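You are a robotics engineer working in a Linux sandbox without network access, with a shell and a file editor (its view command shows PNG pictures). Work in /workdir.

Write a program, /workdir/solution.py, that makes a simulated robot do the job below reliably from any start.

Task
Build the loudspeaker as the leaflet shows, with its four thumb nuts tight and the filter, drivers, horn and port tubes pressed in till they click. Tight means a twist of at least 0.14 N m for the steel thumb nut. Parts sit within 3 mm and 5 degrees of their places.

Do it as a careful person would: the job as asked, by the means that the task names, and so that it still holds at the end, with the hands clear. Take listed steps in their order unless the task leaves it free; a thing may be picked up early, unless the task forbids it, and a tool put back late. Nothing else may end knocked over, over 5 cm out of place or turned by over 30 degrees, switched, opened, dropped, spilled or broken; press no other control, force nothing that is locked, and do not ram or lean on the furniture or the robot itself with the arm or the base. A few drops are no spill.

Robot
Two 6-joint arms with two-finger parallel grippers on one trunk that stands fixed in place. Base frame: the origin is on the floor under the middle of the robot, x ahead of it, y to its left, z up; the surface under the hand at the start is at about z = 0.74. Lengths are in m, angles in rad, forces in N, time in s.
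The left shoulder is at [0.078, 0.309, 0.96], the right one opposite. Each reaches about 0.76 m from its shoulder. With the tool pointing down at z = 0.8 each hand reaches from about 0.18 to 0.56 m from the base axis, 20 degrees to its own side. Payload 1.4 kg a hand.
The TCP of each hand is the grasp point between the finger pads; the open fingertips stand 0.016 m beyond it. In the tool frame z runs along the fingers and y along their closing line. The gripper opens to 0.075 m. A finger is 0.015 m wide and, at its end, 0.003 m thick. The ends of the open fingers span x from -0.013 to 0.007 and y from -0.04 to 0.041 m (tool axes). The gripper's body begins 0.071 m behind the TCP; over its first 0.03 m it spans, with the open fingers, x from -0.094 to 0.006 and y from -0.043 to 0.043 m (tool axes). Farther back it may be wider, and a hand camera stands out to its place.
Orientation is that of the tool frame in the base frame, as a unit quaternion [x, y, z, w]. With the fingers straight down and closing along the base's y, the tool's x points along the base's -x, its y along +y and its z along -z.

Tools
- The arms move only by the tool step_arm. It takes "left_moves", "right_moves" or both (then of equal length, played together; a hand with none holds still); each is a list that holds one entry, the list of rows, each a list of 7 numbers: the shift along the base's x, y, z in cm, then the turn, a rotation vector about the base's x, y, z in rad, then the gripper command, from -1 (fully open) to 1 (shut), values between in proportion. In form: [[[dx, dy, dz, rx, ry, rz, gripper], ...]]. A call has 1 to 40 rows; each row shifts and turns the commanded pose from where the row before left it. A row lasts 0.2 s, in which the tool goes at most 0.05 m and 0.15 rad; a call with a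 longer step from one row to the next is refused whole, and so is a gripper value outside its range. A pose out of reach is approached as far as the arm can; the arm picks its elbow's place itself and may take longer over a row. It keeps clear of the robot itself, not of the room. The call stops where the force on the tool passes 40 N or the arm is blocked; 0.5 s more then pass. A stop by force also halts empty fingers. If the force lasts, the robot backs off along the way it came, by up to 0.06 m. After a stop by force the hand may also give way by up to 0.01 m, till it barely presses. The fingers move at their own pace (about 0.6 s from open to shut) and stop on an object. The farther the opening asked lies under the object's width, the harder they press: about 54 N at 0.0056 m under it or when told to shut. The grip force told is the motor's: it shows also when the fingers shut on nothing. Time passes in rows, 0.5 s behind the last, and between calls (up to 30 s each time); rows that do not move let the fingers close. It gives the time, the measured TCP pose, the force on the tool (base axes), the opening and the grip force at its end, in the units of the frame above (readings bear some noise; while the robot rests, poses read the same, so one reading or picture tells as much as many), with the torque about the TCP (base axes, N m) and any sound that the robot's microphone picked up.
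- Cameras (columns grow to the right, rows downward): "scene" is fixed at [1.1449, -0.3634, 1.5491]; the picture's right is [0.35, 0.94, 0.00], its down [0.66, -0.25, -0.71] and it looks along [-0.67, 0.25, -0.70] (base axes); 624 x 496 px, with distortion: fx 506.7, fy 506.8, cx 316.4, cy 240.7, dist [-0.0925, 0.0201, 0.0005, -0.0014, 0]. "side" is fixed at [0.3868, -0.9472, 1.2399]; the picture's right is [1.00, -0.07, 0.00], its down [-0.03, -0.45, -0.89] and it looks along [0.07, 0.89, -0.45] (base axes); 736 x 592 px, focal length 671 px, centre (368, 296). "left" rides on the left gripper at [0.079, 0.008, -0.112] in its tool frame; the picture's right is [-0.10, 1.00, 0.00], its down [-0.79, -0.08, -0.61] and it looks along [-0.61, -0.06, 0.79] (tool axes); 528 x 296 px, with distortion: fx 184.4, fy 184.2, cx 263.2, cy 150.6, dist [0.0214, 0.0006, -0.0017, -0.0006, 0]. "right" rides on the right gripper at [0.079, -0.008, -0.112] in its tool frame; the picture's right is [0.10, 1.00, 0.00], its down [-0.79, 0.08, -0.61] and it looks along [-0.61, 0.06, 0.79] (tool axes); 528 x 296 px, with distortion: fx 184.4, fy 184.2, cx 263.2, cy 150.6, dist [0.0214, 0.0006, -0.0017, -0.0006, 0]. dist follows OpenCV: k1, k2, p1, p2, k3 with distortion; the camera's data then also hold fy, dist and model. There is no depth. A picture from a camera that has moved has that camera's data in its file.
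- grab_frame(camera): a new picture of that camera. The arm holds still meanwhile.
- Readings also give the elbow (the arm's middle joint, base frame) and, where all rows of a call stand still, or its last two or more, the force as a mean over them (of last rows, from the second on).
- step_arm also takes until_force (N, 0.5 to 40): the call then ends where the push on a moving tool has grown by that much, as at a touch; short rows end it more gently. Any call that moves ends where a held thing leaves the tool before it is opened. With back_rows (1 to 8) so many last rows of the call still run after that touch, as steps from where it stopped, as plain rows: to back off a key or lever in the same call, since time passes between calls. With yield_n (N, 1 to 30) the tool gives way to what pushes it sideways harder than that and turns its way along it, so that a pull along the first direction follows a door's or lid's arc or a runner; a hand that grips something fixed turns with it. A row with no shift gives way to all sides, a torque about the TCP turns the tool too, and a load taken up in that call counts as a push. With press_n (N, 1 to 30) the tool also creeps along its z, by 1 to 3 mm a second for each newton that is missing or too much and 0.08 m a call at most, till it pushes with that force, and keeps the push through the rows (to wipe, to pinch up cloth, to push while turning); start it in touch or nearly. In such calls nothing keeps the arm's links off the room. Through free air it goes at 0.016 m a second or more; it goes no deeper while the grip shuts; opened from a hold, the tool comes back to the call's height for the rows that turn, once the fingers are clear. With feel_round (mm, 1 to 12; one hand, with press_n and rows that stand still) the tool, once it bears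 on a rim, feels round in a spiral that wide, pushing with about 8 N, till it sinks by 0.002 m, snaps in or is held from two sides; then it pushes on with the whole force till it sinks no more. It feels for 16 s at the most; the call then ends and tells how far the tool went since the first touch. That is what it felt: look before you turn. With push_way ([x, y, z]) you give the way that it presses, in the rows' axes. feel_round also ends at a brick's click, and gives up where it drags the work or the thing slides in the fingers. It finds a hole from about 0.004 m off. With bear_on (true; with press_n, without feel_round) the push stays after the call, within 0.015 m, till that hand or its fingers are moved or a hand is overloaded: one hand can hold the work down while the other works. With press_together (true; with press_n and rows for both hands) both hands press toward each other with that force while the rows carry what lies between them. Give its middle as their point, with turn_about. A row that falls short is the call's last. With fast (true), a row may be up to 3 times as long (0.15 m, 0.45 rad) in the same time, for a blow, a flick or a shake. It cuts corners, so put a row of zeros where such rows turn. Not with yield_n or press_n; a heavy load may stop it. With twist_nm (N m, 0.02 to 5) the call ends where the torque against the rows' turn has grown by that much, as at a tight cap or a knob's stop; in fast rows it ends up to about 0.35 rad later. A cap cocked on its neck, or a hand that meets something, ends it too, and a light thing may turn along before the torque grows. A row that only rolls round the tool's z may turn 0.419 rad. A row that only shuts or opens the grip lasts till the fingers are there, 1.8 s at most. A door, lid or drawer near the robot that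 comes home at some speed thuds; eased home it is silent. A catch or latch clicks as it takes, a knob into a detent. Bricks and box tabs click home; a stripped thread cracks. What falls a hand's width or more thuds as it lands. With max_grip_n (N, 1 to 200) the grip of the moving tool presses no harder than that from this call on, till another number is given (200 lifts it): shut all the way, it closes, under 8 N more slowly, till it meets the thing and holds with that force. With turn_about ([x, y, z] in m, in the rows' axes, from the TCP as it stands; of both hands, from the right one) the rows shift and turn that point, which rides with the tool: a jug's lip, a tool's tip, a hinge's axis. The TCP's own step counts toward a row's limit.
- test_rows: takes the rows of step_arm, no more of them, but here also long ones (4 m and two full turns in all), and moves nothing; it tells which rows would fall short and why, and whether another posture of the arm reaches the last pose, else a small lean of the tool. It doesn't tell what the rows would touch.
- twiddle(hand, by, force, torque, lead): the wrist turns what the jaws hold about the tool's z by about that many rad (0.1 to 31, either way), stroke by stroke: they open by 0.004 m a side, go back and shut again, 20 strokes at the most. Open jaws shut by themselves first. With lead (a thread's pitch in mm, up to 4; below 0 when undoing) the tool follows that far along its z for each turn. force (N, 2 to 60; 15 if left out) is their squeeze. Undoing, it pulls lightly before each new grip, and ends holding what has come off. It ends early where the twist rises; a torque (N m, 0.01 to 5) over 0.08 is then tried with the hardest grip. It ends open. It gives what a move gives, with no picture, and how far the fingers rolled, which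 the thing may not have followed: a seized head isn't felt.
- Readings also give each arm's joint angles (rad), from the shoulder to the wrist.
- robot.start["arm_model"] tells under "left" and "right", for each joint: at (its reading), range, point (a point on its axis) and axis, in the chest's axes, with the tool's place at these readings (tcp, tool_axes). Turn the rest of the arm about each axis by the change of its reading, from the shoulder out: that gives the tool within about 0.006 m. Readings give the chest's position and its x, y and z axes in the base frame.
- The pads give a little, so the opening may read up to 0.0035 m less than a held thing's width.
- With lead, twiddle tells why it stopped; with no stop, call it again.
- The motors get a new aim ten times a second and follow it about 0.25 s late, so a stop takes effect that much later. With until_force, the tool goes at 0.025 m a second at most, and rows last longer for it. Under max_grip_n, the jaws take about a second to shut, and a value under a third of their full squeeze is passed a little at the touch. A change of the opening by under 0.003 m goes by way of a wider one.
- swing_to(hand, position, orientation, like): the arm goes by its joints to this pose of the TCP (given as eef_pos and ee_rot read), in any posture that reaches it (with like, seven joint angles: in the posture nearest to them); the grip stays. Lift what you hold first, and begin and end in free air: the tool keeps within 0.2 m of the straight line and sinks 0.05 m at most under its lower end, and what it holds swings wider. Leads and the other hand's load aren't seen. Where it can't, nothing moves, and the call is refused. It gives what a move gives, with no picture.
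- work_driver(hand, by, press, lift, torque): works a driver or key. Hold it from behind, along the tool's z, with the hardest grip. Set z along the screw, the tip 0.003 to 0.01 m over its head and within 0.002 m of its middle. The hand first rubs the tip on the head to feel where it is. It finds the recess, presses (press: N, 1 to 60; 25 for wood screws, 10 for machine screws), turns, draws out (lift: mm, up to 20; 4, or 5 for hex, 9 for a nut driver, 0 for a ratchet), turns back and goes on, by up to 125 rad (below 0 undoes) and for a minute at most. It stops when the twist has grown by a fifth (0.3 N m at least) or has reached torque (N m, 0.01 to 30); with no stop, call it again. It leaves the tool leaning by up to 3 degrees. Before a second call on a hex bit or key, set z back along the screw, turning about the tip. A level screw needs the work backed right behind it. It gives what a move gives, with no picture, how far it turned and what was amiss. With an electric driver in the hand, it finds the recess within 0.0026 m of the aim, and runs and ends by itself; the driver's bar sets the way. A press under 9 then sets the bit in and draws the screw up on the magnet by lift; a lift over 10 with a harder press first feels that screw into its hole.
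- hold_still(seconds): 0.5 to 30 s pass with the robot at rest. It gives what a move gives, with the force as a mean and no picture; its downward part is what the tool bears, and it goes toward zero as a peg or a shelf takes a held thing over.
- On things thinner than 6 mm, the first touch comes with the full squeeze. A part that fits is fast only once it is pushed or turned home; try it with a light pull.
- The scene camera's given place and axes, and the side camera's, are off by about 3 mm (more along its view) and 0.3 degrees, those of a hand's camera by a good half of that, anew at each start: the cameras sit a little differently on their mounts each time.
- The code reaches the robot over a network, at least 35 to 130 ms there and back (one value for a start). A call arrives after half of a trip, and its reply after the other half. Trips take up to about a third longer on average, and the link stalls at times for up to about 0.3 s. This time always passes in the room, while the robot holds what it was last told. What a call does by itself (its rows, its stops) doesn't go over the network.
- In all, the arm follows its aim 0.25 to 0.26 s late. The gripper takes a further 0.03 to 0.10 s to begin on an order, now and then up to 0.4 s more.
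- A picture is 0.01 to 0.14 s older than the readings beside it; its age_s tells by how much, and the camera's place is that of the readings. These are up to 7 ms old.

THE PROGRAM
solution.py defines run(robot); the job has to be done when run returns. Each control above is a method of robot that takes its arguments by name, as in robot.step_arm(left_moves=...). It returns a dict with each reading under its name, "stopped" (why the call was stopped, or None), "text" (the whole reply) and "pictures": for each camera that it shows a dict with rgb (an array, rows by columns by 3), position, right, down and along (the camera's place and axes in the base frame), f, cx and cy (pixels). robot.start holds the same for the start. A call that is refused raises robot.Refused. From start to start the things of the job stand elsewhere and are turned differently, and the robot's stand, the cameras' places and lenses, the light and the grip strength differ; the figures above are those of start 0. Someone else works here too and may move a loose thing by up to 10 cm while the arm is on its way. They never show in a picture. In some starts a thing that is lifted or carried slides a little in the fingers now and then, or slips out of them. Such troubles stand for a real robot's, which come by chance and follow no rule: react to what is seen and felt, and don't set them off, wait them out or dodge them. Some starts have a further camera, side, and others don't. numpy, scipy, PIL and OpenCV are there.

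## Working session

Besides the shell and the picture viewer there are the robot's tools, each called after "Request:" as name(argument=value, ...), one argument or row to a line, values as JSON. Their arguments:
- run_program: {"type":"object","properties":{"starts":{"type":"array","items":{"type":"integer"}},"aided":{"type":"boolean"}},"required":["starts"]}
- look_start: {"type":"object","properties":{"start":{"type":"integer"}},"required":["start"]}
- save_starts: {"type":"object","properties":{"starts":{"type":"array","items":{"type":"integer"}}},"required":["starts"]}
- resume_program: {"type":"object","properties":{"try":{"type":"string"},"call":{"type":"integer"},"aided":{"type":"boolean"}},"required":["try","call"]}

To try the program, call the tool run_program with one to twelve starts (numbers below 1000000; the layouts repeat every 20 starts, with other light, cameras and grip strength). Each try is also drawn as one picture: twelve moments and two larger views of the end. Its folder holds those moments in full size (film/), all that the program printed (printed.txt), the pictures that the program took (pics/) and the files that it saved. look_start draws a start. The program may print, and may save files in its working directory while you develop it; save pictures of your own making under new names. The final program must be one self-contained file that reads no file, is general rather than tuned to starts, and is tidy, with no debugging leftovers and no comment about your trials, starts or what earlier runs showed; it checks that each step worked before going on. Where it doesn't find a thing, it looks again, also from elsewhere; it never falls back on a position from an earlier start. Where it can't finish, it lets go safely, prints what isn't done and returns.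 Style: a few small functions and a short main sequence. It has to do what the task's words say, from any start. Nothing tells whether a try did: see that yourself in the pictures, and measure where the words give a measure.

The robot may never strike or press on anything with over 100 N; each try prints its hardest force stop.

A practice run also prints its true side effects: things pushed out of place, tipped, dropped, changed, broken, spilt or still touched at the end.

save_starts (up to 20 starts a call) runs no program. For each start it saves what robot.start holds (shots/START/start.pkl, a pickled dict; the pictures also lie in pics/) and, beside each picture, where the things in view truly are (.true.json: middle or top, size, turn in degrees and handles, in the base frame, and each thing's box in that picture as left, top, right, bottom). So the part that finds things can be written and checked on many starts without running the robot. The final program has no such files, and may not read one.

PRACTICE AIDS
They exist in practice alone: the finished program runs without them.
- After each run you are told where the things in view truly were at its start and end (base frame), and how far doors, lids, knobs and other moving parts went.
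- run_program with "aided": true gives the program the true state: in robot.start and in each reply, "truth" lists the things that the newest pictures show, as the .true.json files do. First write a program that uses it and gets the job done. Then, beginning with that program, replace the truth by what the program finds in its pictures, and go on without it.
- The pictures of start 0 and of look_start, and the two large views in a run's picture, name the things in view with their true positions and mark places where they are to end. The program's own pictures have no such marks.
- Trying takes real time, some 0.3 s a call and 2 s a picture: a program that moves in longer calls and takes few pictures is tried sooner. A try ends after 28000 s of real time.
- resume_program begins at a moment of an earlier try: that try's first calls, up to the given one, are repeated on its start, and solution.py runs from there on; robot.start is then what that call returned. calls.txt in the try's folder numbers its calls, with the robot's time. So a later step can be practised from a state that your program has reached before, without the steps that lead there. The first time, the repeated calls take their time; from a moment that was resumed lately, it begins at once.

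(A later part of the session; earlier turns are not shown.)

```bash
cd /workdir; cat src/d_arm.py src/e_bench.py
```

```text
# ---------------------------------------------------------------- the arms

JOINTS = [0, 1, 3, 4, 5, 6]
LASH = np.array([1.5, 0.7, 0, 0.5, 1.5, 0.5]) * 0.001   # how far each link trails its motor
PLAY = np.array([3, 6.5, 2, 3.5, 4, 4]) * 0.001 + LASH  # how far it trails the command
WANDER = np.array([2, 2, 2, 3, 3, 3]) * 0.001         # backlash that changes from posture to posture
STIFFNESS = np.array([80, 80, 80, 10, 10, 10.0])      # N m per rad
ZERO, DRIFT, SAG, MOUNT, FOOT = slice(0, 6), slice(6, 12), slice(12, 16), slice(16, 22), slice(22, 28)
OPEN, CLEAR = 0.075, 0.86                            # the widest opening; the height above all that stands about
DOWN = np.diag([-1.0, 1, -1])
WRIST, LONGEST = (-0.044, 0, -0.24), 0.55            # the wrist in the tool's frame, and how far it can get from the foot
BENT, CRUISE = 0.45, 0.65                            # the least bend of the elbow at work and on the way
TIP = np.array([0.0045, 0, 0.0155])                  # between the lowest corners of the pads


def grip_pose(tip, yaw, lean, roll=0.0):
    """The tool's pose with its tip there, leaning toward the direction yaw and rolled to the right of it."""
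    rotation = turn((0, 0, yaw)) @ turn((-roll, 0, 0)) @ turn((0, -lean, 0)) @ DOWN
    return frame(np.array(tip) - rotation @ TIP, rotation)


class Arm:
    """One arm, moved by true poses: its readings are corrected by the errors that its camera has shown."""

    def __init__(self, robot, side, belief):
        self.robot, self.side, self.belief = robot, side, belief
        model, chest = robot.start['arm_model'][side], np.array(robot.start['chest position'])
        self.at, self.limits = np.array(model['at'])[JOINTS], np.array(model['range'])[JOINTS]
        self.pivots, axes = np.array(model['point'])[JOINTS] + chest, np.array(model['axis'])[JOINTS]
        self.axes = axes / np.linalg.norm(axes, axis=1, keepdims=True)
        self.rest = frame(chest + model['tcp'], Rotation.from_matrix(np.array(model['tool_axes']).T).as_matrix())
        self.errors = np.zeros(28)
        self.errors[SAG] = 0.03, 0.01, 0.043, 0.082
        belief.reset(self, np.r_[0.02, 0.02, 0.02, 0.03, 0.04, 0.05, WANDER, [0.015] * 4, spread(2, 2, 0.25, 0.25), spread(5, 3, 0.8, 0.1)])
        self.joints, self.slack, self.strain, self.opening, self.held = self.at, np.zeros(6), np.zeros(6), OPEN, None
        self.hold, self.grasped, self.usual_match, self.clicked = np.eye(4), np.eye(4), 0.72, False
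        self.read(robot.start)
        self.aim = self.joints
        self.mount = inverse(self.chain(self.joints)[0]) @ View(robot.start['pictures'][side]).pose

    def shift(self, step):
        self.errors += step

    def chain(self, joints):
        """The tool's pose and the joints' pivots and axes."""
        pose, pivots, axes = np.eye(4), [], []
        for pivot, axis, angle in zip(self.pivots, self.axes, joints - self.at):
            pivots.append(apply(pose, pivot))
            axes.append(pose[:3, :3] @ axis)
            rotation = turn(axis * angle)
            pose = pose @ frame(pivot - rotation @ pivot, rotation)
        return pose @ self.rest, np.array(pivots), np.array(axes)

    def jacobian(self, joints, point=(0, 0, 0)):
        pose, pivots, axes = self.chain(joints)
        return pose, np.vstack([np.cross(axes, apply(pose, point) - pivots).T, axes.T])

    def leverage(self, joints):
        """The lever that the hand's weight has on the joints that sag."""
        return -self.jacobian(joints, (-0.04, 0, -0.13))[1][2, 1:5]

    def bend(self, joints):
        return self.errors[ZERO] + self.errors[DRIFT] + np.r_[0, self.errors[SAG] * self.leverage(joints), 0]

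    @property
    def foot(self):
        return nudged(frame(self.pivots[0]), self.errors[FOOT]) @ frame(-self.pivots[0])

    def pose_at(self, joints):
        return self.foot @ self.chain(joints + self.bend(joints))[0]

    @property
    def pose(self):
        return self.pose_at(self.joints)

    @property
    def camera(self):
        """The camera's pose in the tool's frame."""
        return nudged(self.mount, self.errors[MOUNT])

    def approach(self, pose, seed=None, elbow=BENT):
        """The joint readings for a true pose, drawn in till the elbow stays bent; and how far it was drawn in."""
        goal = inverse(self.foot) @ pose
        joints = np.array([self.bearing(pose[:3, 3]), 0.8, 1, 1, 1.57, 0]) if seed is None else seed + self.bend(seed)
        for _ in range(20):
            now, jacobian = self.jacobian(joints)
            error, short = twist_to(now, goal), 0
            step = least_squares(jacobian, error)
            if joints[2] + step[2] < elbow:
                error -= jacobian[:, 2] * (elbow - joints[2])
                jacobian[:, 2] = np.cos(joints[0]), np.sin(joints[0]), 0, 0, 0, 0
                step = least_squares(jacobian, error)
                short, step[2] = step[2], elbow - joints[2]
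            joints = joints + step * 0.4 / max(np.abs(step).max(), 0.4)
            if np.abs(step).max() < 0.002:
                return joints - self.bend(joints), short
        return joints - self.bend(joints), np.inf

    def solve(self, pose, seed=None):
        """The joint readings at which the tool truly has this pose, or None."""
        if size(apply(pose, WRIST) - self.pivots[0] - (0, 0, 0.04)) > LONGEST:
            return None
        joints, short = self.approach(pose, seed)
        return joints if not short and self.margin(joints) > 0 else None

    def margin(self, joints):
        """How far the joints are from their stops, and the elbow from being too straight."""
        elbow = joints[2] + self.bend(joints)[2]
        return min((joints - self.limits[:, 0]).min() - 0.03, (self.limits[:, 1] - joints).min() - 0.03, (elbow - BENT + 0.01) / 5)

    def ease(self, poses):
        """The least margin over some poses; below zero if one is out of reach."""
        least, joints = np.inf, None
        for pose in poses:
            joints = self.solve(pose, joints)
            if joints is None:
                return -1
            least = min(least, self.margin(joints))
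        return least

    def bearing(self, point):
        way = np.asarray(point)[:2] - self.pivots[0, :2]
        return np.arctan2(way[1], way[0])

    def read(self, reply):
        def reading(name):
            return np.array(reply[f'{self.side}_{name}'])

        joints = reading('joint angles')[JOINTS]
        pose, jacobian = self.jacobian(joints)
        told = frame(reading('eef_pos'), Rotation.from_quat(reading('ee_rot')).as_matrix())
        weight = np.repeat([1 / 0.0004 ** 2, 1 / 0.0013 ** 2], 3)
        joints = joints + np.linalg.solve(jacobian.T * weight @ jacobian + np.eye(6) / 0.0008 ** 2, jacobian.T * weight @ twist_to(pose, told))
        joints = joints - LASH * self.slack / PLAY
        keep = np.exp(-size(joints - self.joints) / 0.5 - 0.03)
        self.errors[DRIFT] *= keep
        self.belief.fade(self.belief.slots[self][DRIFT], keep, WANDER * np.sqrt(1 - keep ** 2))
        self.joints, self.width, self.force, self.moment = joints, float(reading('gripper_width')), reading('contact_force'), reading('moment')

    def strain_for(self, joints, point, force, torque=(0, 0, 0)):
        """How far beyond its joints the arm is to be commanded to push so at a point of the tool's frame."""
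        return self.jacobian(joints + self.bend(joints), point)[1].T @ np.r_[force, torque] / STIFFNESS

    def rows(self, path, strains):
        """Rows for step_arm that lead through these joint angles, allowing for the joints' friction."""
        rows, told = [], self.aim + self.slack + self.strain
        pose = self.chain(told)[0]
        for joints, strain in zip(path, np.broadcast_to(strains, (len(path), 6))):
            self.slack = (self.slack + 4 * (joints + strain - self.aim - self.strain)).clip(-PLAY, PLAY)
            self.aim, self.strain, goal = joints, strain, joints + self.slack + strain
            twist = twist_to(pose, self.chain(goal)[0])
            count = int(max(size(twist[:3]) / 0.046, size(twist[3:]) / 0.14, abs(goal[2] - told[2]) / 0.11)) + 1
            for told in np.linspace(told, goal, count + 1)[1:]:
                twist, pose = twist_to(pose, self.chain(told)[0]), self.chain(told)[0]
                parts = int(max(size(twist[:3]) / 0.0499, size(twist[3:]) / 0.1499)) + 1
                rows += [[*(twist[:3] * 100 / parts), *(twist[3:] / parts), 1 - 2 * self.opening / OPEN]] * parts
        return [[float(value) for value in row] for row in rows]

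    def play(self, path, strains=0, free=True, **options):
        """Runs through joint angles. In free air, what the arm falls short by is made up for from then on."""
        rows = self.rows(path, strains)
        for start in range(0, len(rows), 40):
            reply = self.robot.step_arm(**{f'{self.side}_moves': [rows[start:start + 40]]}, **options)
            self.read(reply)
            self.clicked |= any(sound in str(reply.get('heard')) for sound in ('snap', 'click'))
            if reply['stopped'] or 'out of reach' in reply['text']:
                self.aim, self.slack, self.strain = self.joints, np.zeros(6), np.zeros(6)
                raise Trouble(f"the {self.side} arm was stopped: {reply['stopped'] or 'out of reach'}")
        if free:
            miss = size(twist_to(self.pose, self.pose_at(self.aim))[:3])
            self.aim = self.aim + 0.7 * (self.joints - self.aim) * 0.012 / max(miss, 0.012)

    def path(self, poses, elbows=BENT):
        path = [self.aim]
        for pose, elbow in zip(poses, np.broadcast_to(elbows, len(poses))):
            path.append(self.approach(pose, path[-1], elbow)[0].clip(*self.limits.T))
        return path[1:]

    def follow(self, poses, elbows=BENT, **options):
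        """Leads the tool through poses in free air, and lets it come to rest."""
        path = self.path(poses, elbows)
        self.play(path + path[-1:], **options)

    def move(self, goal, step=0.012, **options):
        """Goes straight to a pose."""
        begin = self.pose_at(self.aim)
        twist = twist_to(begin, self.within_reach(goal))
        count = int(max(size(twist[:3]), size(twist[3:]) / 5) / step) + 1
        self.follow([nudged(begin, twist * i / count) for i in range(1, count + 1)], **options)

    def within_reach(self, pose, elbow=BENT):
        return self.pose_at(self.approach(pose, None, elbow)[0])

    def stance(self, pose):
        """A pose as bearing, distance, height, and the hand's yaw off that bearing, roll and lean."""
        yaw, roll, lean = Rotation.from_matrix(pose[:3, :3] @ DOWN).as_euler('ZXY')
        tip = apply(pose, TIP)
        bearing = self.bearing(tip)
        return np.array([bearing, size(tip[:2] - self.pivots[0, :2]), tip[2], (yaw - bearing + np.pi) % (2 * np.pi) - np.pi, -roll, -lean])

    def travel(self, goal):
        """Goes up till the hand and its load clear everything, round the arm's foot, and down to a pose."""
        begin = self.pose_at(self.aim)
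        height = CLEAR + max(goal[2, 3] - (goal @ self.hold)[2, 3] if self.held else 0, 0.016)

        def upward(pose):
            rises = np.r_[np.arange(0, height - pose[2, 3] - 0.004, 0.016), max(height - pose[2, 3], 0)]
            return [(raised(pose, up), min(BENT + 4 * up, CRUISE)) for up in rises]

        up, down, across = upward(begin), upward(goal)[::-1], []
        first, last = (self.stance(self.within_reach(pose, CRUISE)) for pose, _ in (up[-1], down[0]))
        count = int(np.abs((last - first) / (0.07, 0.04, 0.04, 0.12, 0.1, 0.1)).max()) + 2
        for bearing, radius, level, yaw, roll, lean in np.linspace(first, last, count)[1:-1]:
            tip = self.pivots[0] * (1, 1, 0) + (radius * np.cos(bearing), radius * np.sin(bearing), level)
            across.append((grip_pose(tip, bearing + yaw, lean, roll), CRUISE))
        self.follow(*zip(*up[1:], *across, *down))

    def settle(self, goal, tolerance=0.0015, tries=2):
        for _ in range(tries):
            if size(twist_to(self.pose, self.within_reach(goal))[:3]) > tolerance:
                self.move(goal)

    def push(self, poses, forces, point):
        """Leads the tool through poses while a point of its frame pushes down with these forces."""
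        path = self.path(poses, BENT - 0.03)
        strains = [self.strain_for(joints, point, (0, 0, -force)) for joints, force in zip(path, np.broadcast_to(forces, len(poses)))]
        self.play(path, strains, free=False)

    def grip(self, opening, squeeze=200):
        self.opening = opening
        self.play([self.aim], free=False, max_grip_n=squeeze)

    def finger_outlines(self):
        mirror = 1 if self.side == 'right' else -1
        return [np.array([(x, mirror * k * (y + self.width / 2 / MM), z) for x, y, z in points]) for k, points in FINGERS.items()]

    def snap(self):
        """A picture from the hand's camera, with the hand itself masked."""
        view = View(self.robot.grab_frame(camera=self.side)['pictures'][self.side])
        view.pose = self.pose @ self.camera
        for outline in self.finger_outlines():
            inner = outline[0] * (0, 1, 0)
            view.cover(view.project(np.vstack([outline, inner + (7, 0, -70), inner + (-70, 0, -60)]) * MM, self.camera))
            view.cover(view.project(np.vstack([outline[2:], inner + (7, 0, -70), outline[1] * (0, 1, 1) + (7, 0, 0)]) * MM, self.camera))
        view.clear[203:, 100:430] = 0
        return view

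    def camera_link(self):
        """How the camera's twist follows from the arm's errors."""
        pose, jacobian = self.jacobian(self.joints + self.bend(self.joints), self.camera[:3, 3])
        foot = np.eye(6)
        foot[:3, 3:] = np.cross(np.eye(3), apply(pose, self.camera[:3, 3]) - self.pivots[0]).T
        return np.c_[jacobian, jacobian, jacobian[:, 1:5] * self.leverage(self.joints), np.kron(np.eye(2), pose[:3, :3]), foot]

    def find_fingers(self, view):
        """Learns from the fingers' edges how the camera sits on the hand."""
        shape, kept = Shape(2), (view.pose, view.clear)
        for outline in self.finger_outlines():
            shape.path(list(outline))
        view.pose, view.clear = self.camera, np.ones_like(view.clear)
        link = self.belief.link(self, np.eye(28)[MOUNT], [None])
        doubt = link @ self.belief.cov @ link.T + np.diag(np.r_[spread(0.1, 0.1, 0.01, 0.01), spread(0.6, 0.6, 0.15, 0.15)] ** 2)
        marks = fit(view, [Thing('fingers', np.eye(4), shape)], doubt, (7, 4, 2.5))
        if marks.match()[0] > 0.5:
            self.belief.learn(link, doubt, marks)
        view.pose, view.clear = self.pose @ self.camera, kept[1]
# ---------------------------------------------------------------- what lies on the bench

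TABLE, TRAY = 0.74, 0.748
SURE, LOOSE = spread(0.3, 0.2, 0.05, 0.2), spread(2, 1.5, 1.5, 2)


class Bench:
    """The two arms and the things that stand about."""

    def __init__(self, robot):
        self.robot, self.belief, self.things = robot, Belief(), []
        self.arms = self.left, self.right = [Arm(robot, side, self.belief) for side in ('left', 'right')]

    def put(self, thing, deviations):
        if thing not in self.things:
            self.things.append(thing)
        self.belief.reset(thing, deviations)
        return thing

    def named(self, name):
        return [thing for thing in self.things if thing.name == name]

    def nearest_arm(self, pose):
        return min(self.arms, key=lambda arm: size(pose[:2, 3] - arm.pivots[0, :2]))

    def park(self, arm):
        side = np.sign(arm.pivots[0, 1])
        if size(arm.pose[:2, 3] - (0.3, 0.42 * side)) > 0.05:
            arm.travel(grip_pose((0.3, 0.42 * side, 0.92), 0.46 * side, 0))

    def use(self, arm):
        """Gets the other arm out of this one's way."""
        self.park(self.right if arm is self.left else self.left)

    def room(self, pose, opening, without=None):
        """How much room the hand has to spare at a pose."""
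        balls = hand_balls(opening)
        points = apply(pose, balls[:, :3])
        gaps = [t.shape.distance(t.pose, points) for t in self.things if t is not without and size(t.pose[:3, 3] - pose[:3, 3]) < 0.4]
        return (np.min(gaps + [points[:, 2] - TABLE], axis=0) - balls[:, 3]).min()

    def resting_places(self, part):
        """Free places between the arms: on the baffle while it lies on its tray, then on that tray."""
        ground = next((raised(baffle.pose, 0.009) for baffle in self.named('baffle')), self.stand)
        places = [ground @ flat(0, y, 0) for y in (0.08, 0.02, 0.13, -0.04)]
        return [p for p in places if all(size(t.pose[:2, 3] - p[:2, 3]) > 0.07 for t in self.things if t.name in KINDS and t.name != 'baffle' and t is not part)]

    def look(self, arm, view=None):
        """Takes a picture and corrects the arm's errors and the things' poses by it."""
        view = view or arm.snap()
        seen = np.bincount(Marks(view, self.things).owner, minlength=len(self.things))
        things = [thing for thing, count in zip(self.things, seen) if count > 3]
        others = [t for t in self.things if t not in things] + ([Thing(arm.held.name, arm.pose @ arm.hold)] if arm.held else [])
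        view.match = {}
        if not things:
            return view
        link, prior = self.belief.link(arm, arm.camera_link(), things), [view.pose] + [t.pose for t in things]
        noise = np.r_[spread(0.3, 0.3, 0.06, 0.06), np.tile(spread(0.25, 0.25, 0.08, 0.08), len(things))]

        def attempt(cov):
            doubt = link @ cov @ link.T + np.diag(noise ** 2)
            unsure, view.pose = np.sqrt(np.diag(doubt)[3:6].max()), prior[0]
            if unsure > 0.01:
                view.pose = best_aim(view, things, min(3 * unsure, 0.13), apply(arm.pose, (0, 0, -0.2)))
            copies = [Thing(t.name, t.pose, t.shape) for t in things]
            return fit(view, copies, doubt, (7, 4, 2.5) if unsure > 0.007 else (5, 2.5), others, prior), doubt

        best, doubt = attempt(self.belief.cov)
        if best.match()[0] < 0.82 * arm.usual_match and best.match()[1] > 150:
            wider, drift = self.belief.cov.copy(), self.belief.slots[arm][DRIFT]
            wider[drift, drift] += (3 * WANDER) ** 2
            marks, wider_doubt = attempt(wider)
            if marks.match()[0] > best.match()[0] + 0.08:
                best, doubt, self.belief.cov = marks, wider_doubt, wider
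        view.match, view.marks = {t: best.match(i) for i, t in enumerate(things)}, best
        if best.match()[0] > 0.6 * arm.usual_match:
            self.belief.learn(link, doubt, best)
        if best.match()[1] > 400:
            arm.usual_match += (0.5 if best.match()[0] > arm.usual_match else 0.05) * (best.match()[0] - arm.usual_match)
        view.pose = arm.pose @ arm.camera
        return view

    def look_at_held(self, arm, view):
        """Finds how the part sits in the fingers. Between the pads it can only slide and swivel."""
        view_pose, view.pose = view.pose, arm.camera
        others = [Thing(t.name, inverse(arm.pose) @ t.pose, t.shape) for t in self.things]
        swivel = np.r_[np.cross((0, 1, 0), arm.hold[:3, 3] - TIP), 0, 1, 0]
        sag = np.r_[arm.pose[2, :3], 0, 0, 0]
        best = None
        for slide, turned in ((1.2, 1.2), (5, 7)):
            ways = np.vstack([np.diag(spread(0.5, 0.5, 0.5, 0.5)), sag * slide * MM, swivel * turned * DEG, np.eye(6)[0] * slide * MM / 3])
            part = Thing(arm.held.name, arm.hold)
            marks = fit(view, [part], block_diag(np.eye(6) * 1e-10, ways.T @ ways), (slide + 4, 4, 2.5), others, [arm.camera, arm.grasped])
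            if best is None or marks.match()[0] > best[0].match()[0] + 0.08:
                best = marks, part.pose, slide
        marks, pose, slide = best
        view.pose, view.held_marks = view_pose, marks
        if marks.match()[0] > 0.65 * arm.usual_match and marks.match()[1] > 10:
            arm.hold = pose
            if slide > 2:
                arm.grasped = pose
        return marks.match()[0]
```

```bash
cd /workdir; cat src/f_plan.py src/h_steps.py
```

```text
# ---------------------------------------------------------------- choosing how to hold a part

@dataclass
class Kind:
    """How a kind of part is gripped and set in; lengths in mm."""
    width: float          # between the pads
    level: float          # of the fingertips above its foot
    folds: int            # how many turns about the upright look alike
    hover: float          # how high over its seat it is lined up
    entry: float          # how high over its seat it first meets something
    spare: float = 7      # between each pad and the part when the hand comes down
    yaws: tuple = (0,)    # the ways that the hand may lean
    across: float = 0     # where the pads' middle lies along the part's x
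    shifts: tuple = (3,)  # how far the fingertips may stand back from its middle
    rolls: tuple = (0,)   # how far the hand may be rolled while it takes the part
    drops: tuple = (0,)   # how high over its seat it may be let go where the hand can't get lower


KINDS = {'filter': Kind(35.5, 11, 2, 75, 5, 8),
         'brace': Kind(5.5, 54, 2, 74, 66, 11, (90,), rolls=(0, 5, 10, 14, 17, 20, 23, 26)),
         'pad': Kind(50.3, 9, 2, 75, 0, yaws=(90,), shifts=(3, 20, 30), drops=(0, 6, 12)),
         'baffle': Kind(60.5, -4, 1, 30, 17, 6.5, (90, -90), -34.7),
         'nut': Kind(21, 3.5, 24, 16, 8),
         'driver': Kind(53.5, 38.5, 24, 44, 36),
         'horn': Kind(49.5, 38.5, 4, 44, 36),
         'port': Kind(31.5, 38, 24, 44, 36)}
LEANS = (12, 18, 6, 23, 0, 27, 31, 34, 37, 40, 43)


def grip_on(kind, yaw, lean, shift, roll=0.0):
    """The tool's pose in the part's frame."""
    tip = flat(kind.across * MM, 0, kind.level * MM, yaw * DEG)
    return tip @ grip_pose((-shift * MM, 0, 0), 0, lean * DEG, roll * DEG)


def fitness(bench, arm, pose, opening, rise, without):
    """From 1 down to 0 or less: how well the arm can come straight down to a pose."""
    ease = arm.ease([pose, raised(pose, rise)]) / 0.05
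    return ease if ease <= 0 else min(ease, bench.room(pose, opening, without) / 0.002, 1)


def best_stance(bench, arm, part, place, grip, rolls, spare, rise):
    """The best of the ways to hold a part at that place with that grip: its worth, the part's turn and the hand's roll."""
    kind, best, ways = KINDS[part.name], (0, None, 0), []
    for angle in np.arange(kind.folds) * 2 * np.pi / kind.folds:
        askew = yaw_of(place) + angle + grip[0] * DEG - arm.bearing(place[:3, 3])
        if np.cos(askew) > -0.5:
            ways += [(0.9 + 0.1 * np.cos(askew) - 0.02 * roll, flat(0, 0, 0, angle), roll * np.sign(np.sin(askew))) for roll in rolls]
    for worth, spin, roll in sorted(ways, key=lambda way: -way[0]):
        if worth > best[0]:
            worth *= fitness(bench, arm, place @ spin @ grip_on(kind, *grip, roll), (kind.width + 2 * spare) * MM, rise, part)
            best = max(best, (worth, spin, roll), key=lambda way: way[0])
    return best


@dataclass
class Plan:
    """How one arm takes a part and sets it down."""
    worth: float
    arm: Arm = None
    facing: np.ndarray = None   # the turn that brings the part's frame round to the hand
    take: np.ndarray = None     # the tool's pose in that frame as the part is taken
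    grip: np.ndarray = None     # and while it is carried
    spin: np.ndarray = None     # that frame in the frame of the goal


def plan_move(bench, arms, part, source, goal, rise=0.01, drops=(0,), leans=LEANS):
    """How one of these arms can best take the part at the source and set it down at the goal."""
    kind, best = KINDS[part.name], Plan(0.02)
    grips = [(1 - 0.015 * i - 0.004 * shift - 0.015 * drop, (yaw, lean, shift), drop, arm)
             for i, lean in enumerate(LEANS) if lean in leans for yaw in kind.yaws for shift in kind.shifts for drop in drops for arm in arms]
    for worth, grip, drop, arm in sorted(grips, key=lambda g: -g[0]):
        if worth <= best.worth:
            break
        there, spin, _ = best_stance(bench, arm, part, raised(goal, drop * MM), grip, (0,), 2.5, rise - drop * MM)
        if worth * there > best.worth:
            here, facing, roll = best_stance(bench, arm, part, source, grip, kind.rolls, kind.spare, 0.01)
            if worth * there * here > best.worth:
                best = Plan(worth * there * here, arm, facing, grip_on(kind, *grip, roll), grip_on(kind, *grip), raised(spin, drop * MM))
    return best


def plan_route(bench, part, goal):
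    """The next move toward the goal, and the place where the part is to be gripped anew, if it has to."""
    kind, arms, leans = KINDS[part.name], bench.arms, LEANS
    if part.name == 'nut':
        arms = [bench.nearest_arm(goal)]
        leans = plan_strokes(bench, arms[0], part, goal)[:1]

    def last_move(source):
        return plan_move(bench, arms, part, source, goal, min(kind.hover, kind.entry + 20) * MM, kind.drops, leans)

    plan = last_move(part.pose)
    best = plan.worth, plan, None
    for spot in bench.resting_places(part)[:2]:
        if best[0] < 0.5 and part.name not in ('baffle', 'brace') and size(spot[:2, 3] - part.pose[:2, 3]) > 0.02:
            plan = plan_move(bench, bench.arms, part, part.pose, spot)
            best = max(best, (0.8 * min(plan.worth, last_move(spot).worth), plan, spot), key=lambda way: way[0])
    if best[1].arm is None:
        raise Trouble(f'neither arm can bring the {part.name} to its place')
    return best[1:]


def plan_strokes(bench, arm, nut, seat):
    """The lean, and the angles through which the hand can best turn a nut clockwise on its stud."""
    kind, ways = KINDS['nut'], []
    angles = arm.bearing(seat[:3, 3]) - yaw_of(seat) + np.arange(90, -91, -10) * DEG
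    for lean in LEANS[:9]:
        grip, run = grip_on(kind, 0, lean, kind.shifts[0]), []
        for angle in angles:
            good = fitness(bench, arm, seat @ flat(0, 0, 0, angle) @ grip, (kind.width + 12) * MM, 0.008, nut) > 0.7
            run = run + [angle] if good else []
            if len(run) > 3:
                ways.append((len(run) - 0.2 * abs(lean - 12), lean, run))
    if not ways:
        raise Trouble('there is no room to turn the nut')
    return max(ways, key=lambda way: way[0])[1:]
# ---------------------------------------------------------------- handling the parts

PITCH, THREAD = 0.001, 0.0055   # of the studs, and how high a nut sits on one before it is turned


def offset(arm, seat):
    """Where the foot of the held part is in the frame of its seat."""
    return (inverse(seat) @ arm.pose @ arm.hold)[:3, 3]


def lift(arm, height, step=0.012):
    pose = arm.pose_at(arm.aim)
    arm.follow([raised(pose, up) for up in [*np.arange(step, height, step), height]])


def check_grip(arm):
    if abs(arm.width - KINDS[arm.held.name].width * MM) > 0.003:
        raise Trouble(f'the {arm.held.name} is not in the fingers')


def take(bench, part, plan):
    """Picks the part up, and finds how it sits in the fingers."""
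    arm, kind = plan.arm, KINDS[part.name]
    bench.use(arm)
    part.pose = part.pose @ plan.facing
    arm.opening = (kind.width + 2 * kind.spare) * MM
    arm.travel(raised(part.pose @ plan.take, 0.035))
    bench.belief.loosen(part, LOOSE * (1, 1, 0.1, 0.03, 0.03, 1))
    bench.look(arm)
    arm.move(part.pose @ plan.take)
    bench.look(arm)
    arm.settle(part.pose @ plan.take)
    ideal = inverse(plan.grip)
    slip = twist_to(inverse(plan.take), inverse(arm.pose) @ part.pose) * (1, 0, 1, 0, 1, 0)
    arm.grip(0, 10 if part.name == 'brace' else 200)
    arm.held, arm.hold, arm.grasped = part, nudged(ideal, slip), nudged(ideal, slip)
    bench.things.remove(part)
    check_grip(arm)
    lift(arm, 0.045 if part.name == 'brace' else 0.025, 0.005)
    if part.name == 'brace':
        arm.grip(0)
    check_grip(arm)


def line_up(bench, arm, seat, heights):
    """Brings the held part over the seat, which is asked anew after each look, and down to these heights."""
    for height in heights:
        tool = raised(seat(), height) @ inverse(arm.hold)
        arm.travel(tool) if height == heights[0] else arm.move(tool)
        check_grip(arm)
        view = bench.look(arm)
        if (arm.pose @ arm.hold)[2, 3] > 0.79:
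            bench.look_at_held(arm, view)
    arm.settle(raised(seat(), heights[-1]) @ inverse(arm.hold), 0.0012)


def circle(arm, seat, radius, heights, forces, count=8):
    """Leads the held part once round its seat while it pushes down."""
    angles = np.arange(1, count + 1) * 2 * np.pi / count
    poses = [seat @ flat(radius * np.cos(a), radius * np.sin(a), z, radius * np.sin(2 * a + radius / MM)) @ inverse(arm.hold)
             for a, z in zip(angles, np.linspace(*heights, count))]
    arm.push(poses, np.linspace(*forces, count), arm.hold[:3, 3])
    check_grip(arm)


def feed(arm, seat, low):
    """Lowers the held part to this height over its seat. Where it is caught, it circles ever wider."""
    radius, height = 0, offset(arm, seat)[2]
    while height > low and not arm.clicked:
        if radius > 0.015:
            return False
        if radius:
            circle(arm, seat, radius, (height, height), (1.5, 1.5))
        else:
            circle(arm, seat, 0.0005, (height - 0.002, max(height - 0.007, low - 0.002)), (0.5, 0.5), 4)
        before, height = height, offset(arm, seat)[2]
        radius = 0 if before - height > 0.002 else max(radius * 1.35, 0.002)
    return True


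def press(arm, seat):
    """Presses the held part ever harder till it clicks."""
    last = 1.5
    for force in (4, 8, 12, 16, 21, 27):
        if not arm.clicked:
            circle(arm, seat, 0.0007, (0, 0), (last, force), 4)
            last = force
    circle(arm, seat, 0, (0, 0), (last, 0), 3)


def let_go(bench, arm, height=0.045):
    """Opens the fingers a little and draws the hand up; the part is where it was held."""
    part = arm.held
    part.pose = arm.pose @ arm.hold
    arm.grip(arm.width + 0.007)
    arm.held = None
    bench.put(part, LOOSE)
    lift(arm, height)


def set_down(bench, arm, spot):
    """Stands the held part on a flat place."""
    part = arm.held
    line_up(bench, arm, lambda: spot, (0.025,))
    arm.move(raised(spot, -0.001) @ inverse(arm.hold), 0.006, free=False)
    let_go(bench, arm, 0.03)
    part.pose = flat(*part.pose[:2, 3], spot[2, 3], yaw_of(part.pose))
    bench.put(part, LOOSE * (1, 1, 0.3, 0.03, 0.03, 1))
    bench.look(arm)


def square_up(bench, arm):
    """Stands the held brace on a flat place, so that it sits square and deep in the fingers."""
    spot = bench.resting_places(arm.held)[-1] @ flat(0, 0, 0, -np.pi / 2)
    arm.travel(raised(spot, 0.02) @ inverse(arm.hold))
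    bench.look(arm)
    arm.grip(0, 12)
    arm.move(raised(spot, 0.009) @ inverse(arm.hold), 0.004)
    for _ in range(3):
        height = offset(arm, spot)[2]
        circle(arm, spot, 0.001, (height - 0.001, height - 0.004), (1, 1.5), 5)
    standing = flat(*(arm.pose @ arm.hold)[:2, 3], spot[2, 3], yaw_of(arm.pose @ arm.hold))
    arm.grip(0.009)
    arm.move(raised(standing, -0.003) @ inverse(arm.hold), 0.003)
    arm.grip(0)
    slip = twist_to(arm.hold, inverse(arm.pose) @ standing) * (1, 0, 1, 0, 1, 0)
    arm.hold = arm.grasped = nudged(arm.hold, slip)
    check_grip(arm)


def centred(arm, stud):
    """The stud's place, corrected by the fingers that are closed on its nut."""
    across = arm.pose[:3, 1] * (1, 1, 0)
    return frame(across * 0.7 * (across @ (apply(arm.pose, TIP) - stud[:3, 3]))) @ stud


def screw_down(bench, arm, stud):
    """Turns the held nut down its stud, stroke by stroke, till the pads slip on it at their full squeeze."""
    kind = KINDS['nut']
    lean, (first, *_, last) = plan_strokes(bench, arm, arm.held, stud)
    angles = np.linspace(first, last, int((first - last) / 0.13) + 2)
    grip, twists = grip_on(kind, 0, lean, kind.shifts[0]), []

    def stroke():
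        height = max(THREAD - len(twists) * 0.002, 0.001)
        return [stud @ flat(0, 0, height, angle) @ grip for angle in angles]

    while True:
        turns = len(twists) * (first - last) / (2 * np.pi)
        arm.push(stroke() + stroke()[-1:], 1 if turns < 1.5 else 0, TIP)
        twists.append(arm.moment[2])
        if len(twists) > 4 and min(twists[-2:]) - np.median(twists[:-2]) > 0.14:
            return
        if turns > 11:
            raise Trouble('the nut does not get tight')
        stud = centred(arm, stud)
        arm.grip(0.037)
        arm.follow(stroke()[::-1])
        arm.settle(stroke()[0], 0.0025, 1)
        arm.grip(0)
        arm.hold = inverse(arm.pose) @ stud @ flat(0, 0, max(THREAD - turns * PITCH, 0), first)
        check_grip(arm)
        stud = centred(arm, stud)


def set_in(bench, plan, seat):
    """Sets the held part into its seat in the cabinet."""
    arm, cabinet = plan.arm, bench.named('cabinet')[0]
    part, spin = arm.held, plan.spin
    kind = KINDS[part.name]
    if part.name == 'nut':
        spin = flat(0, 0, 0, plan_strokes(bench, arm, part, cabinet.pose @ seat)[1][0])
    arm.clicked = False
    line_up(bench, arm, lambda: cabinet.pose @ seat @ spin, (kind.hover * MM - spin[2, 3], (kind.entry + 4) * MM))
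    goal = cabinet.pose @ seat @ spin
    if part.name == 'pad':
        arm.move(goal @ inverse(arm.hold), 0.004, free=False)
    elif part.name == 'brace':
        feed(arm, goal, 0.045)
        arm.grip(0, 6)
        feed(arm, goal, 0.002)
    elif part.name == 'nut':
        feed(arm, goal, 0.0065)
        screw_down(bench, arm, cabinet.pose @ seat)
    else:
        feed(arm, goal, 0.003)
        if part.name != 'baffle':
            press(arm, goal)
    let_go(bench, arm, max(0.84 - (arm.pose @ arm.hold)[2, 3] - kind.level * MM, 0.035))
    bench.belief.loosen(cabinet, spread(1, 0.1, 0.02, 0.3))
    part.pose = flat(*part.pose[:2, 3], (cabinet.pose @ seat)[2, 3], yaw_of(part.pose))
    if part.name == 'pad':
        bench.put(part, spread(3, 0.3, 0.1, 3))
    bench.look(arm)
    bench.things.remove(part)
    cabinet.shape.fitted.append((part.shape, inverse(cabinet.pose) @ part.pose if part.name == 'pad' else seat))


def fit_part(bench, name, seat):
    cabinet = bench.named('cabinet')[0]
    part = min(bench.named(name), key=lambda thing: size(thing.pose[:2, 3] - (0.3, (cabinet.pose @ seat)[1, 3])))
    for _ in range(3):
        plan, spot = plan_route(bench, part, cabinet.pose @ seat)
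        take(bench, part, plan)
        if name == 'brace':
            square_up(bench, plan.arm)
        if spot is None:
            return set_in(bench, plan, seat)
        set_down(bench, plan.arm, spot @ plan.spin)


LEAFLET = [('filter', flat(0, 0, 0.012)),
           *[('brace', flat(0, y, 0.012, np.pi / 2)) for y in (0.032, -0.032)],
           *[('pad', flat(0, y, 0.012)) for y in (0.106, -0.106)],
           ('baffle', flat(0, 0, 0.078)),
           *[('nut', flat(x, y, 0.087)) for x, y in ((-0.046, -0.181), (0.046, 0.181), (-0.046, 0.181), (0.046, -0.181))],
           *[('driver', flat(0.016, y, 0.051)) for y in (-0.125, -0.063, 0.063, 0.125)],
           ('horn', flat(0.016, 0, 0.051)),
           *[('port', flat(-0.036, y, 0.051)) for y in (-0.094, 0.094)]]
```

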